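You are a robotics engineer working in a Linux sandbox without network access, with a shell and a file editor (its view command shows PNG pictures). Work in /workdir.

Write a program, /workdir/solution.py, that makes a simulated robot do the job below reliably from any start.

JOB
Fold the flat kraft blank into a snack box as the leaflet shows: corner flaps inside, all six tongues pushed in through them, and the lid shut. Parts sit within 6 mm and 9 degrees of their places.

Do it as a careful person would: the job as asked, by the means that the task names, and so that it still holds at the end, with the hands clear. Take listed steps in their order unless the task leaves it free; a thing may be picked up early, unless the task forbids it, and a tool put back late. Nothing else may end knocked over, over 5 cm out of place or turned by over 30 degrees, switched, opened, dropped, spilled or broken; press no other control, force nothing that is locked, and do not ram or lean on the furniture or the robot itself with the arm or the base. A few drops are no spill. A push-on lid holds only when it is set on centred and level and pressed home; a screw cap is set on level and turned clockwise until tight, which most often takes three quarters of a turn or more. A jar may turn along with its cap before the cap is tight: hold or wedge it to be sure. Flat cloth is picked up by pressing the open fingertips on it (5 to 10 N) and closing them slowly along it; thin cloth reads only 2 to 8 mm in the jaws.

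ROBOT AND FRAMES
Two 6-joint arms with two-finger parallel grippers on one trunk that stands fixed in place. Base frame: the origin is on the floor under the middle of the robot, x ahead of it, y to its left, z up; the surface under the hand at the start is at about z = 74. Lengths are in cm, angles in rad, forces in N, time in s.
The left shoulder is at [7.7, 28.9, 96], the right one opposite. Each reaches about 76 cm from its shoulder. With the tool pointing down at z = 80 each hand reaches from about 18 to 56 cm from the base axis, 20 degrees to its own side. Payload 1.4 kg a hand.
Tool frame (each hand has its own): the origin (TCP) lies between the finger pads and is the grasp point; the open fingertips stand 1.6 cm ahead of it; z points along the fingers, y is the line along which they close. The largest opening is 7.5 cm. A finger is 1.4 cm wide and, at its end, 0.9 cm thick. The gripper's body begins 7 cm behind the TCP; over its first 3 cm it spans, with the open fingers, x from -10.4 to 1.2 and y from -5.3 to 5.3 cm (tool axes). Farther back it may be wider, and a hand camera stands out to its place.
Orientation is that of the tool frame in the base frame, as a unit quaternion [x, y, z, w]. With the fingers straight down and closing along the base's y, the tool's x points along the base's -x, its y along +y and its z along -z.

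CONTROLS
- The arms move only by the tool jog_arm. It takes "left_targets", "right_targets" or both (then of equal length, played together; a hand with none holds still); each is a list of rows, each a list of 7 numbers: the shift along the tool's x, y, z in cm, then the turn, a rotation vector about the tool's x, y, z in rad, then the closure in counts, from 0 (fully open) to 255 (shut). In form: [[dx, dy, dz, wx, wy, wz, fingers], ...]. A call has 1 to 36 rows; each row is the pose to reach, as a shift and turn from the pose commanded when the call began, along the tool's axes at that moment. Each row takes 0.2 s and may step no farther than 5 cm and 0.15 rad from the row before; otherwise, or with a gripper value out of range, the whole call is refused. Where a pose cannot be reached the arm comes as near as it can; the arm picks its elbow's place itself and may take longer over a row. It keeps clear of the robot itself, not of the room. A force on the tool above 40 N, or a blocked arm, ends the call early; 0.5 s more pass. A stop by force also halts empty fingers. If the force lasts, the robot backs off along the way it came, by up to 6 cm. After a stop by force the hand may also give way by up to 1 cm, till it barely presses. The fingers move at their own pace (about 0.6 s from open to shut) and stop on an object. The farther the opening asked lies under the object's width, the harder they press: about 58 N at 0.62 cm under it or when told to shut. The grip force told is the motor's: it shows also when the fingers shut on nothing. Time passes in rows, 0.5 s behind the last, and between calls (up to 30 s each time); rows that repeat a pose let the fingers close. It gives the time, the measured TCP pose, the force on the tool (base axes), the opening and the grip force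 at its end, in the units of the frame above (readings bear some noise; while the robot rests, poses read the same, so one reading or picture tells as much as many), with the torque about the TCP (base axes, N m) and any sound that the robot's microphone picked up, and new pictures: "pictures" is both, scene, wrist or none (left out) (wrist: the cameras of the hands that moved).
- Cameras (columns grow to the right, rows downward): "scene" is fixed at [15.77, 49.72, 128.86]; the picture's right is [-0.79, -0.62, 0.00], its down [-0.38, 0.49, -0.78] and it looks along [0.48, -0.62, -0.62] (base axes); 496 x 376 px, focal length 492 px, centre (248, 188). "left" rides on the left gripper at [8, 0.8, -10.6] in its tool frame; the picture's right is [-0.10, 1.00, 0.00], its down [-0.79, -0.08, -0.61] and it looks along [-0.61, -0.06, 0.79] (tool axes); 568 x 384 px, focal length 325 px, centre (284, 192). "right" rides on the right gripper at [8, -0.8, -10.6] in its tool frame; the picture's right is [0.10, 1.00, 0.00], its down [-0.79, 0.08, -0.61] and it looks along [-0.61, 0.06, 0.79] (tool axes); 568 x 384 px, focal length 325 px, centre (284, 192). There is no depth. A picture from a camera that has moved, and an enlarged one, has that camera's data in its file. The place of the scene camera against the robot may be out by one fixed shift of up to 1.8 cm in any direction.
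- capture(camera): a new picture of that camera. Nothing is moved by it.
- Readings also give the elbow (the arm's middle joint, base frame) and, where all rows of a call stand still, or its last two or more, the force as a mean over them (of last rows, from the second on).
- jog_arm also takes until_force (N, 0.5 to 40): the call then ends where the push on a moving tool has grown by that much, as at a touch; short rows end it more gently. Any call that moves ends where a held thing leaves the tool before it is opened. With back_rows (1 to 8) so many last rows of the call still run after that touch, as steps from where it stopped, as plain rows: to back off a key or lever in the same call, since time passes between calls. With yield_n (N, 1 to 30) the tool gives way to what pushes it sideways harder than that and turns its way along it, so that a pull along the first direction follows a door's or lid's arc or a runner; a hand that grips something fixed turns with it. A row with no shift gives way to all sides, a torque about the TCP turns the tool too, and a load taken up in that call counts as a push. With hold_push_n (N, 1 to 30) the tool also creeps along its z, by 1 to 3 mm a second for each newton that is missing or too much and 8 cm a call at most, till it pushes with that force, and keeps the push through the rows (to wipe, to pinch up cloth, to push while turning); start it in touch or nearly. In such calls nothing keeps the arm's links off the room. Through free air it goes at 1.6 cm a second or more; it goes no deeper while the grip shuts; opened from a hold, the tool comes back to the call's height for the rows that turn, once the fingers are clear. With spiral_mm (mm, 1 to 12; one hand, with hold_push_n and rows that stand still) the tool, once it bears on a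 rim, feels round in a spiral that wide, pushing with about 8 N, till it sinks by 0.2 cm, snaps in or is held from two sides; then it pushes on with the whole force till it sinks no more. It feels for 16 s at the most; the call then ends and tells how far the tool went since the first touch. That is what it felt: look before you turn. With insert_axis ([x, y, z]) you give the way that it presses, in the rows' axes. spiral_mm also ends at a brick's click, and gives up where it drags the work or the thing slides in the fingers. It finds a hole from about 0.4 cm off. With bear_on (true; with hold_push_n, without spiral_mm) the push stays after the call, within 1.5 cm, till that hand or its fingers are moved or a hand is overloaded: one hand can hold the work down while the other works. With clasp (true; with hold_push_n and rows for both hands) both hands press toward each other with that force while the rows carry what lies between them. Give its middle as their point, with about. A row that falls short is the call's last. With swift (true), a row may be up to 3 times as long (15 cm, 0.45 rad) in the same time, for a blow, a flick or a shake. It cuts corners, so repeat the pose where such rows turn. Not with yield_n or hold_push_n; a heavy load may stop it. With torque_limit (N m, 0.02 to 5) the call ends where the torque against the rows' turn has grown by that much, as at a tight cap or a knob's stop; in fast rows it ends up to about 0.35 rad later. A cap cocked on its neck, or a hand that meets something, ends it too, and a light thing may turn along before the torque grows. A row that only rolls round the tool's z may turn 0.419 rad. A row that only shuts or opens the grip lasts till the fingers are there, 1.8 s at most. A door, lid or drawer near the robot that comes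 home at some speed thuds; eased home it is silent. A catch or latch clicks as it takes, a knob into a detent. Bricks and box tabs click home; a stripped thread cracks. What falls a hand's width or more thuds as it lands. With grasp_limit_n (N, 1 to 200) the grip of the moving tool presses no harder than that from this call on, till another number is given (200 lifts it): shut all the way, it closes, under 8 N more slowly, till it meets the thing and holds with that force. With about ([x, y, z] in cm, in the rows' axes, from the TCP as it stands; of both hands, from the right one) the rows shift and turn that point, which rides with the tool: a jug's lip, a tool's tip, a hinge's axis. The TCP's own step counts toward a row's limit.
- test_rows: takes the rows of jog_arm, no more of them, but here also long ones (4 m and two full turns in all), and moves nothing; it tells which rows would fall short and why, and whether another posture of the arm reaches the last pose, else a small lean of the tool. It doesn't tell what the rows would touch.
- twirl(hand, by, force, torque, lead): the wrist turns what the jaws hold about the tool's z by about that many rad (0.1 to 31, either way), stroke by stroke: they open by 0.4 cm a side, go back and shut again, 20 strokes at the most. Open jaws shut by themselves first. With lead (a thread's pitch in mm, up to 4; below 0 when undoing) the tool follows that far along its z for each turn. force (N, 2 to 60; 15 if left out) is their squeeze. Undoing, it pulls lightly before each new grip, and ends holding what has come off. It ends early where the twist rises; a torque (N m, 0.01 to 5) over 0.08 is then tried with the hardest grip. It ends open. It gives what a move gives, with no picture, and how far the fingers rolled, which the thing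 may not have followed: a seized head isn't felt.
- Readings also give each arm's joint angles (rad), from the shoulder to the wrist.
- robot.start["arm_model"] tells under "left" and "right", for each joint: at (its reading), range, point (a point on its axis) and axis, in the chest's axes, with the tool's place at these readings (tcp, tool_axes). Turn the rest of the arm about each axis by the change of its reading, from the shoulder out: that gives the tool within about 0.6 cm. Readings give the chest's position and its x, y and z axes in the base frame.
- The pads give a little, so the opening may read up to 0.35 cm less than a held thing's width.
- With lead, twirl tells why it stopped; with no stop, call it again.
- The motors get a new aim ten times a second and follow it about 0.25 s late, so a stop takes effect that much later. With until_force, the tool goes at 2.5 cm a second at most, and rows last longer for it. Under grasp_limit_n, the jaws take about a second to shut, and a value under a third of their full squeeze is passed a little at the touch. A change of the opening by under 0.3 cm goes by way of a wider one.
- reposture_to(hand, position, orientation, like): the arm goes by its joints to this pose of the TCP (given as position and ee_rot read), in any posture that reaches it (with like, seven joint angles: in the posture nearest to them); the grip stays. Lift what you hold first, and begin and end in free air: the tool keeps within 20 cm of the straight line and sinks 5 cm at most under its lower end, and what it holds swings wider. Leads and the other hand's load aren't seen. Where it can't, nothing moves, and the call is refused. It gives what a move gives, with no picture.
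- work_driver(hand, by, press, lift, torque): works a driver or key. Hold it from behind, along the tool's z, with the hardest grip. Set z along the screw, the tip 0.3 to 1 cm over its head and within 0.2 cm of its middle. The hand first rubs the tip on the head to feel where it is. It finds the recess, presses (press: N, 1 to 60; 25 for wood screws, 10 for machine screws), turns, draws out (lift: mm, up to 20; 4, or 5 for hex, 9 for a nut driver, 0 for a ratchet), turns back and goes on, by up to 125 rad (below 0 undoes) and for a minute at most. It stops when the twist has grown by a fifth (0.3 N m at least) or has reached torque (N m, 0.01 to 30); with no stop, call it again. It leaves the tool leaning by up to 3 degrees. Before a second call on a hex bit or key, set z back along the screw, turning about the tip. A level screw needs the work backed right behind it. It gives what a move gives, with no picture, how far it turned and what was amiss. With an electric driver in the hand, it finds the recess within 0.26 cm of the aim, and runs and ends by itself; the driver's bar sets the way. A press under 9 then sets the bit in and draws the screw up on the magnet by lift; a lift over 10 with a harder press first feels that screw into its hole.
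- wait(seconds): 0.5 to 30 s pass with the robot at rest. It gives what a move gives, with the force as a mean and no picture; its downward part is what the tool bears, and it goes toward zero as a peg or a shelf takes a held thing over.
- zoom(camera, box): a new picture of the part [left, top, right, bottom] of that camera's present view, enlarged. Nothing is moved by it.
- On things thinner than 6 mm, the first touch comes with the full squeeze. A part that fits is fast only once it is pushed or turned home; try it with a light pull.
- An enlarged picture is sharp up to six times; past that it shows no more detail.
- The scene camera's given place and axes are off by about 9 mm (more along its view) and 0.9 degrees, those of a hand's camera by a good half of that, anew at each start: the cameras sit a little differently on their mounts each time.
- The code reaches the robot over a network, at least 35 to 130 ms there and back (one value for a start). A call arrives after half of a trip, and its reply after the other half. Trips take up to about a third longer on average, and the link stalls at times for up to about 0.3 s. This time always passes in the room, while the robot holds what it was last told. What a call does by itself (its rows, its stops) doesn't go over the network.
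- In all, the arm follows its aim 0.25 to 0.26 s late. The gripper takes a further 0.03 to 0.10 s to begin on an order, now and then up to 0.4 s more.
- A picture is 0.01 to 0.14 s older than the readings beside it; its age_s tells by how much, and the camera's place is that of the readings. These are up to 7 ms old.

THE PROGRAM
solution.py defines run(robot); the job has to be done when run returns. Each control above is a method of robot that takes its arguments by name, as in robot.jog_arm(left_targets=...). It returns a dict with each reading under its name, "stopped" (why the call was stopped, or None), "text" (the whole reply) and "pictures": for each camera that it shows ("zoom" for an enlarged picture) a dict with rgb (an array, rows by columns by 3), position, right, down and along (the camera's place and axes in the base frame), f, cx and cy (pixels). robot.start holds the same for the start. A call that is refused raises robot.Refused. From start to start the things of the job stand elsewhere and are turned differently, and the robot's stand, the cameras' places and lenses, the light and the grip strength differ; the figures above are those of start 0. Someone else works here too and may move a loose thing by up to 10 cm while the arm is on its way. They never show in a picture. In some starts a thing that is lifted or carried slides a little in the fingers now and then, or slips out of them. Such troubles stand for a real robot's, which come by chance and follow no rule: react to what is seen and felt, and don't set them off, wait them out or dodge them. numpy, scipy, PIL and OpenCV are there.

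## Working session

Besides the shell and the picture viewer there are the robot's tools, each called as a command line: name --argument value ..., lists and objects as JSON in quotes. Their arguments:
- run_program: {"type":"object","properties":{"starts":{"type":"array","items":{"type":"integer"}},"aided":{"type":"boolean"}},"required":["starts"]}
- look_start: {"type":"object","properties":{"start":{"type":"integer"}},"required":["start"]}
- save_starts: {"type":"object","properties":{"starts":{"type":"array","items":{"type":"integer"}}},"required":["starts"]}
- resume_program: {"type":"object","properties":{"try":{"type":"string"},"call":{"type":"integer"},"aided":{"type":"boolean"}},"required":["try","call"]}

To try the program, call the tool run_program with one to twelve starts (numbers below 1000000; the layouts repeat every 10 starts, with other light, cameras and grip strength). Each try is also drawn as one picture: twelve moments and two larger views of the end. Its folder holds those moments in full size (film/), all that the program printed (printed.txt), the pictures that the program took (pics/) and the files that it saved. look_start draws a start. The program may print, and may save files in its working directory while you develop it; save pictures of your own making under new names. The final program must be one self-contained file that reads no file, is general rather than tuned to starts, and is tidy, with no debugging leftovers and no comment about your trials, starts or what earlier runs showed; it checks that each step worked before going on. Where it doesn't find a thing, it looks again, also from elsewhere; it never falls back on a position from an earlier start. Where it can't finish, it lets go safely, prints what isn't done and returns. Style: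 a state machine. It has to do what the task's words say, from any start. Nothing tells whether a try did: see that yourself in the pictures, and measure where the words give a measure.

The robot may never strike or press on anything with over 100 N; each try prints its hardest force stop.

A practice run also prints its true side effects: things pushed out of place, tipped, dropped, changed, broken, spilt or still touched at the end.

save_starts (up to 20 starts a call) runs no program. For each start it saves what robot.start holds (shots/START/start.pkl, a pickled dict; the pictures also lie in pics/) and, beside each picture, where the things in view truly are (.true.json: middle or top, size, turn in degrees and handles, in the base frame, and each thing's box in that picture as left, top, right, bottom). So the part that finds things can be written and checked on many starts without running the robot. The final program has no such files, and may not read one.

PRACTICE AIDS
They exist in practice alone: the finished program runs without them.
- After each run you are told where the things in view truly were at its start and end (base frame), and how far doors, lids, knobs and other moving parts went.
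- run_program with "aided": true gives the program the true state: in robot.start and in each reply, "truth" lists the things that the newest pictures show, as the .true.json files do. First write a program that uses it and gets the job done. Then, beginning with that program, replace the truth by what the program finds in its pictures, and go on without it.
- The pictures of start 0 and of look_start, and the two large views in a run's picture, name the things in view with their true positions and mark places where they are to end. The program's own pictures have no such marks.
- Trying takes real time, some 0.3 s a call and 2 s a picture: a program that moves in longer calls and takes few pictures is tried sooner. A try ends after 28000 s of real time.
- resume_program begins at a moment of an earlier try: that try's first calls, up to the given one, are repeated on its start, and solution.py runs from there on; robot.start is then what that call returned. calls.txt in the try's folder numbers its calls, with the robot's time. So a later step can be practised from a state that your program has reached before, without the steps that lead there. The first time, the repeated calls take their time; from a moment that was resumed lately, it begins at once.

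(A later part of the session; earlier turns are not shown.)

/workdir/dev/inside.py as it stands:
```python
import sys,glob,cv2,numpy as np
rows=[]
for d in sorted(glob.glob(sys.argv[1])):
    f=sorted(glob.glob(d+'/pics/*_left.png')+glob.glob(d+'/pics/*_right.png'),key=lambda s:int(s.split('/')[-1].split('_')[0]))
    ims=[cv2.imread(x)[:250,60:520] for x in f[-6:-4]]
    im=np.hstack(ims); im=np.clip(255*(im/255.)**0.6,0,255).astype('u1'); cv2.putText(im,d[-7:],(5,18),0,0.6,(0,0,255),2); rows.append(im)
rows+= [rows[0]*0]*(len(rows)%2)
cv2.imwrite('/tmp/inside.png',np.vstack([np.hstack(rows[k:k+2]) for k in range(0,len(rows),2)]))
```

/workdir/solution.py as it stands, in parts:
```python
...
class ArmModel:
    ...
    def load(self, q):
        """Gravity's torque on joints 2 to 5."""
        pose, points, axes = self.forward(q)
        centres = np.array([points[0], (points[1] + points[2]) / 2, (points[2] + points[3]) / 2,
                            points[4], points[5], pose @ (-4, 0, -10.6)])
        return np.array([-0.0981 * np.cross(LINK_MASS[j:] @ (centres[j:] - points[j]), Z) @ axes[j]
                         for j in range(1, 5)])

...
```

View /tmp/inside.png

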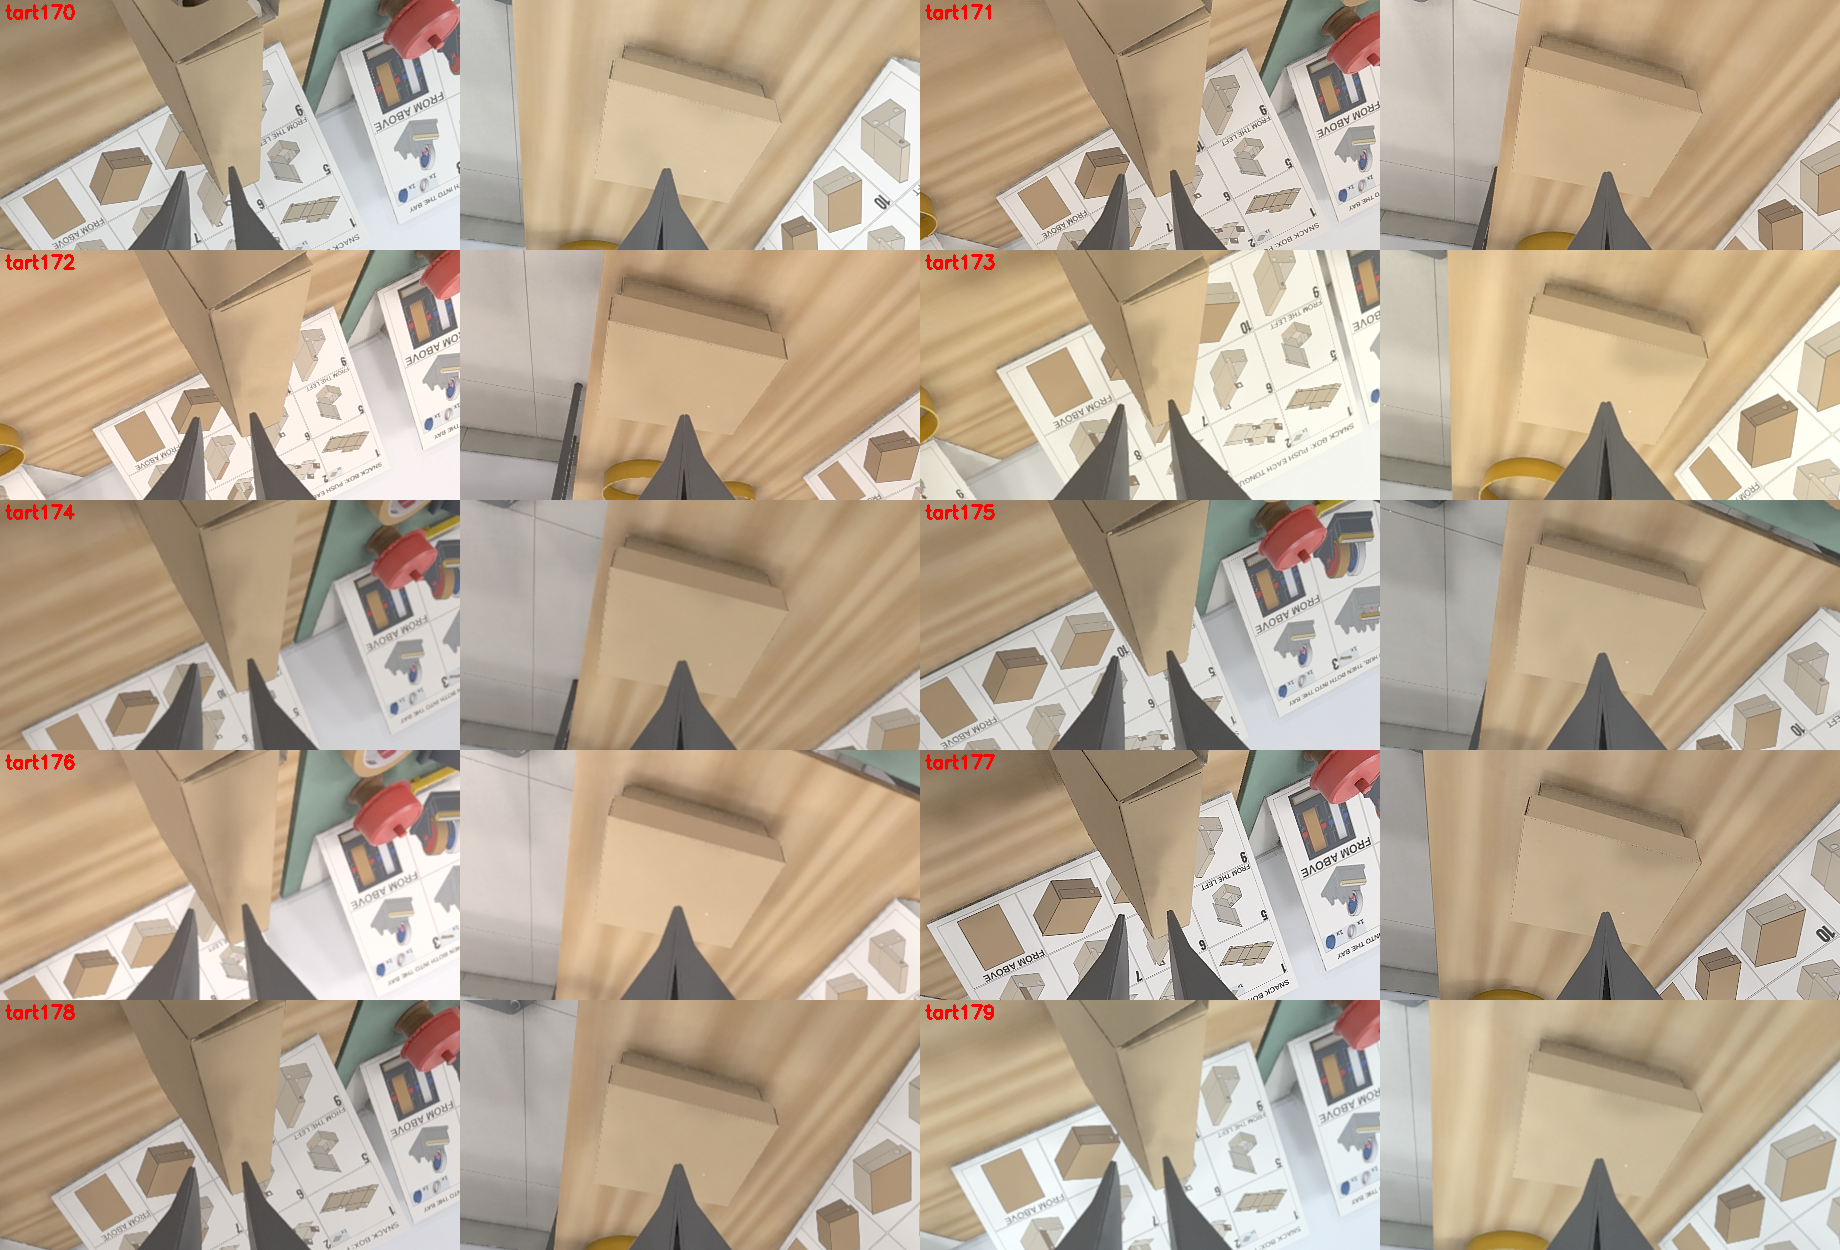

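View /workdir/runs/093_start179/film.png

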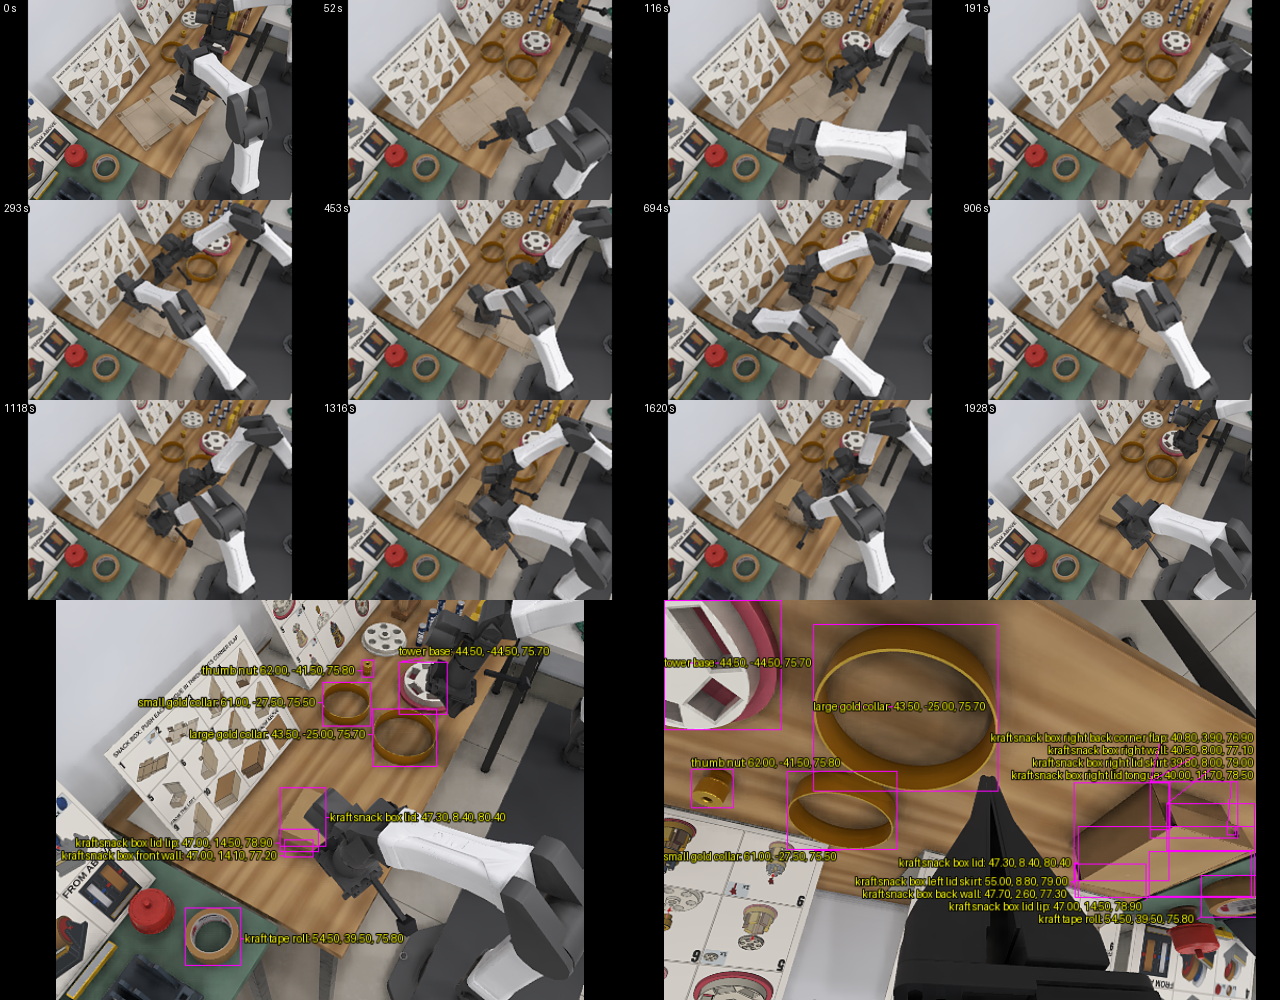

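```bash
cd /workdir; sed -i 's/f\[-6:-4\]/f[-8:-6]/' dev/inside.py; python3 dev/inside.py 'runs/093_start17*'
```

```text
(no output)
```

View /tmp/inside.png

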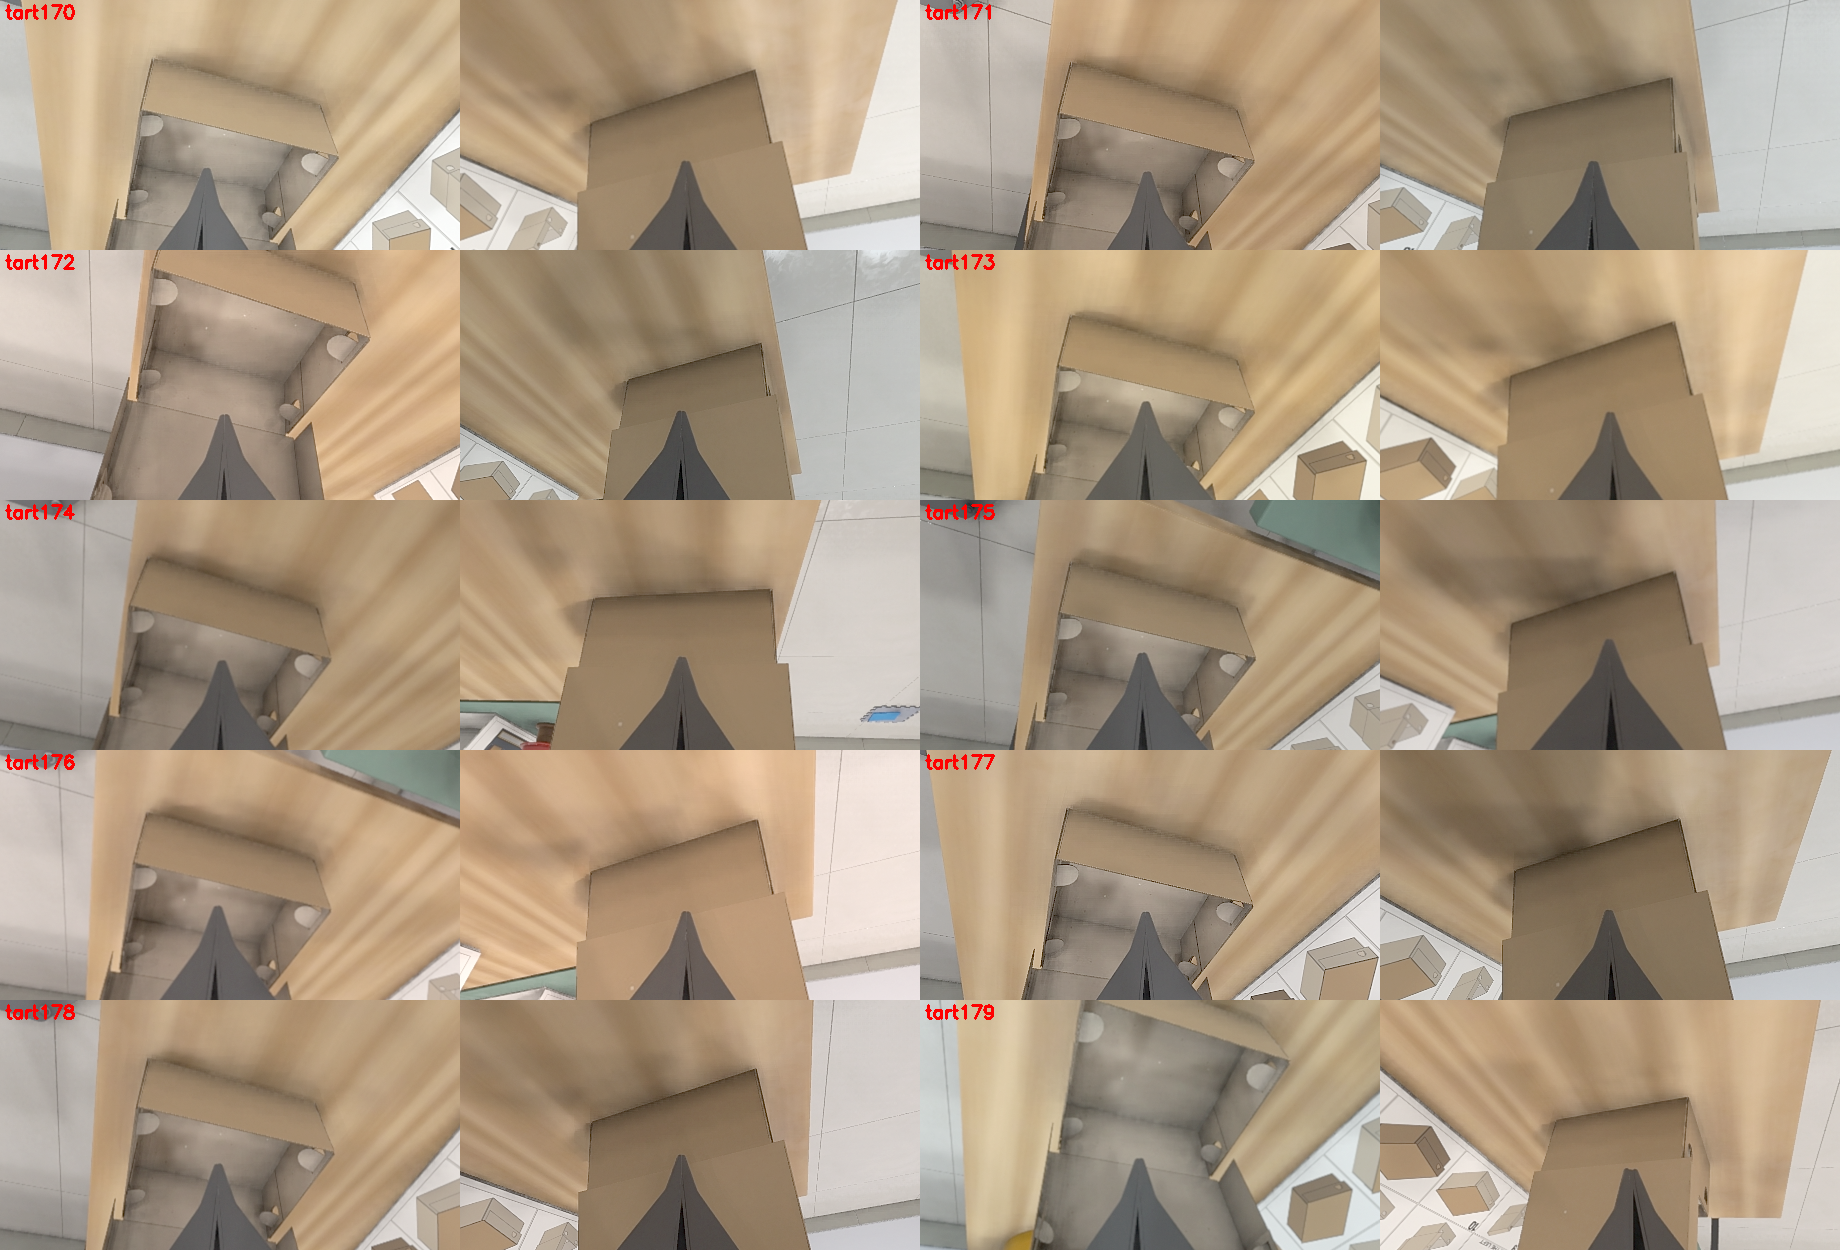

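```bash
cd /workdir; cat > /tmp/alarm.py <<'E'
import glob,cv2,json,numpy as np
rows=[]
for s,idx in ((172,(-11,-9,-8,-6)),(179,(-11,-9,-8,-6)),(174,(-14,-12,-11,-9))):
    d=f'runs/093_start{s}'
    f=sorted(glob.glob(d+'/pics/*_left.png')+glob.glob(d+'/pics/*_right.png'),key=lambda s:int(s.split('/')[-1].split('_')[0]))
    ims=[]
    for k in idx:
        im=cv2.imread(f[k]); j=json.load(open(f[k][:-4]+'.json')); p=j.get('position')
        cv2.putText(im,f'{s} '+f[k].split('/')[-1][:-4]+' '+str(np.round(p,1)),(5,20),0,0.6,(0,0,255),2); ims.append(cv2.resize(im,None,fx=.75,fy=.75))
    rows.append(np.hstack(ims))
cv2.imwrite('/tmp/alarm.png',np.vstack(rows))
E
python3 /tmp/alarm.py; cmp solution.py runs/093_start170/solution.py && echo "solution.py is the one that ran"; sed -n '/def confirm/,/def plan_lift/p' solution.py
```

```text
solution.py is the one that ran
    def confirm(self, hand):
        """Just before a hand touches the card, make sure that it has not been moved since it was last seen."""
        view = self.rig.view(hand)
        hits, shown = Fit(self.card, [view], STILL, dict.fromkeys(PANELS[1:], 4), (0.5, 0.5, 0.5, 2, 2, 2)).support()
        if hits < 0.72 * shown - 5 and self.waver < 2:
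            raise Trouble("the card is not where it was")

    def plan_lift(self, hand, cards, name, along):
```

View /tmp/alarm.png

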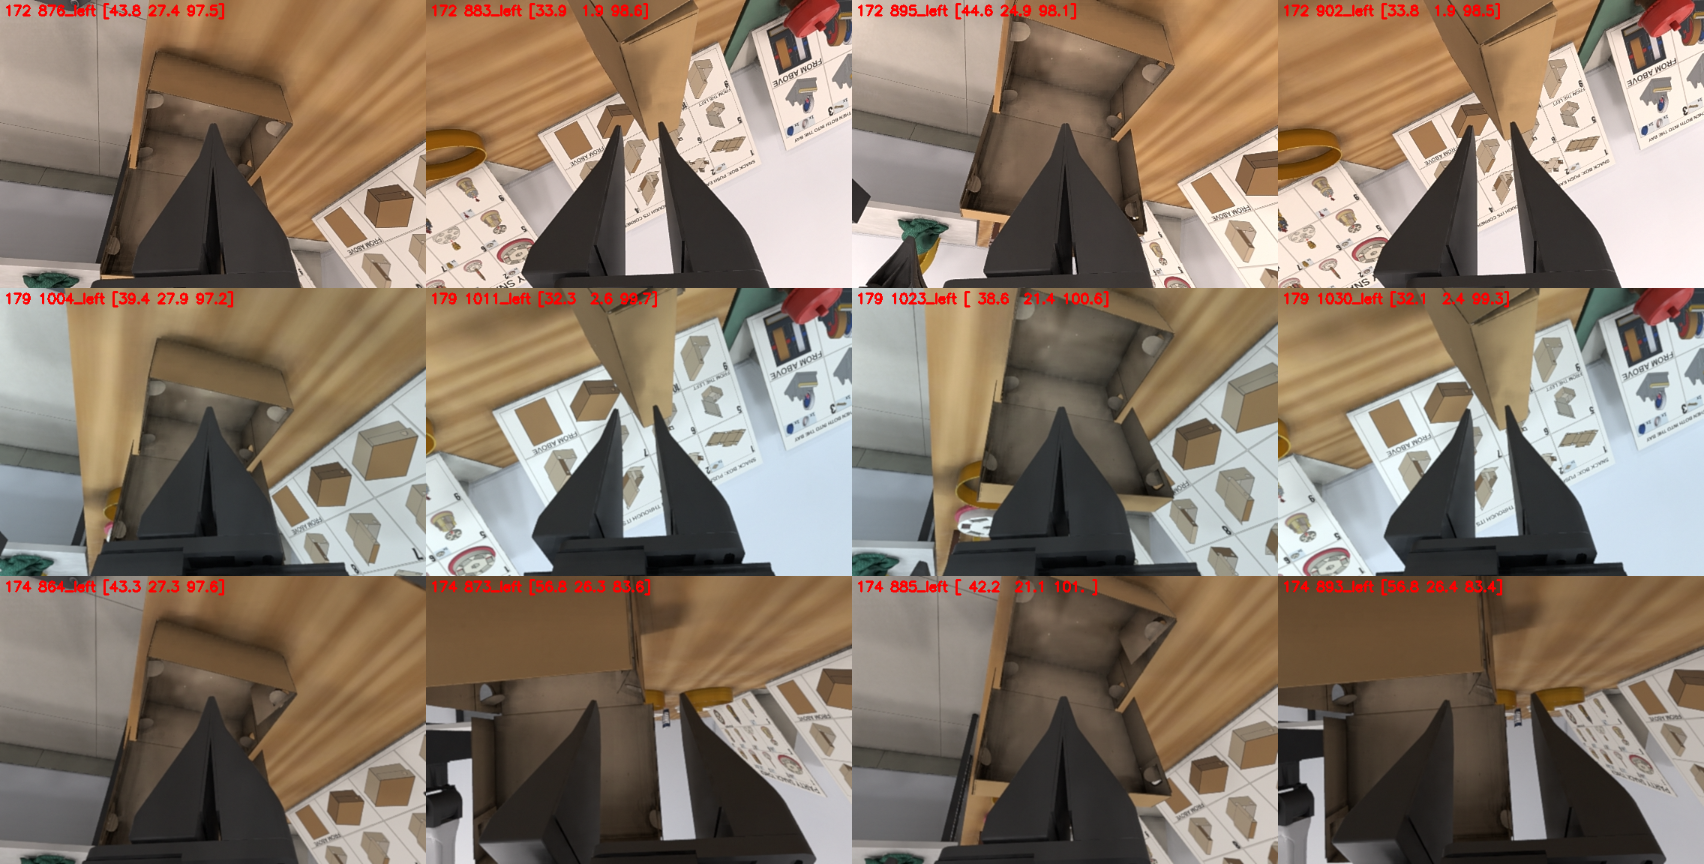

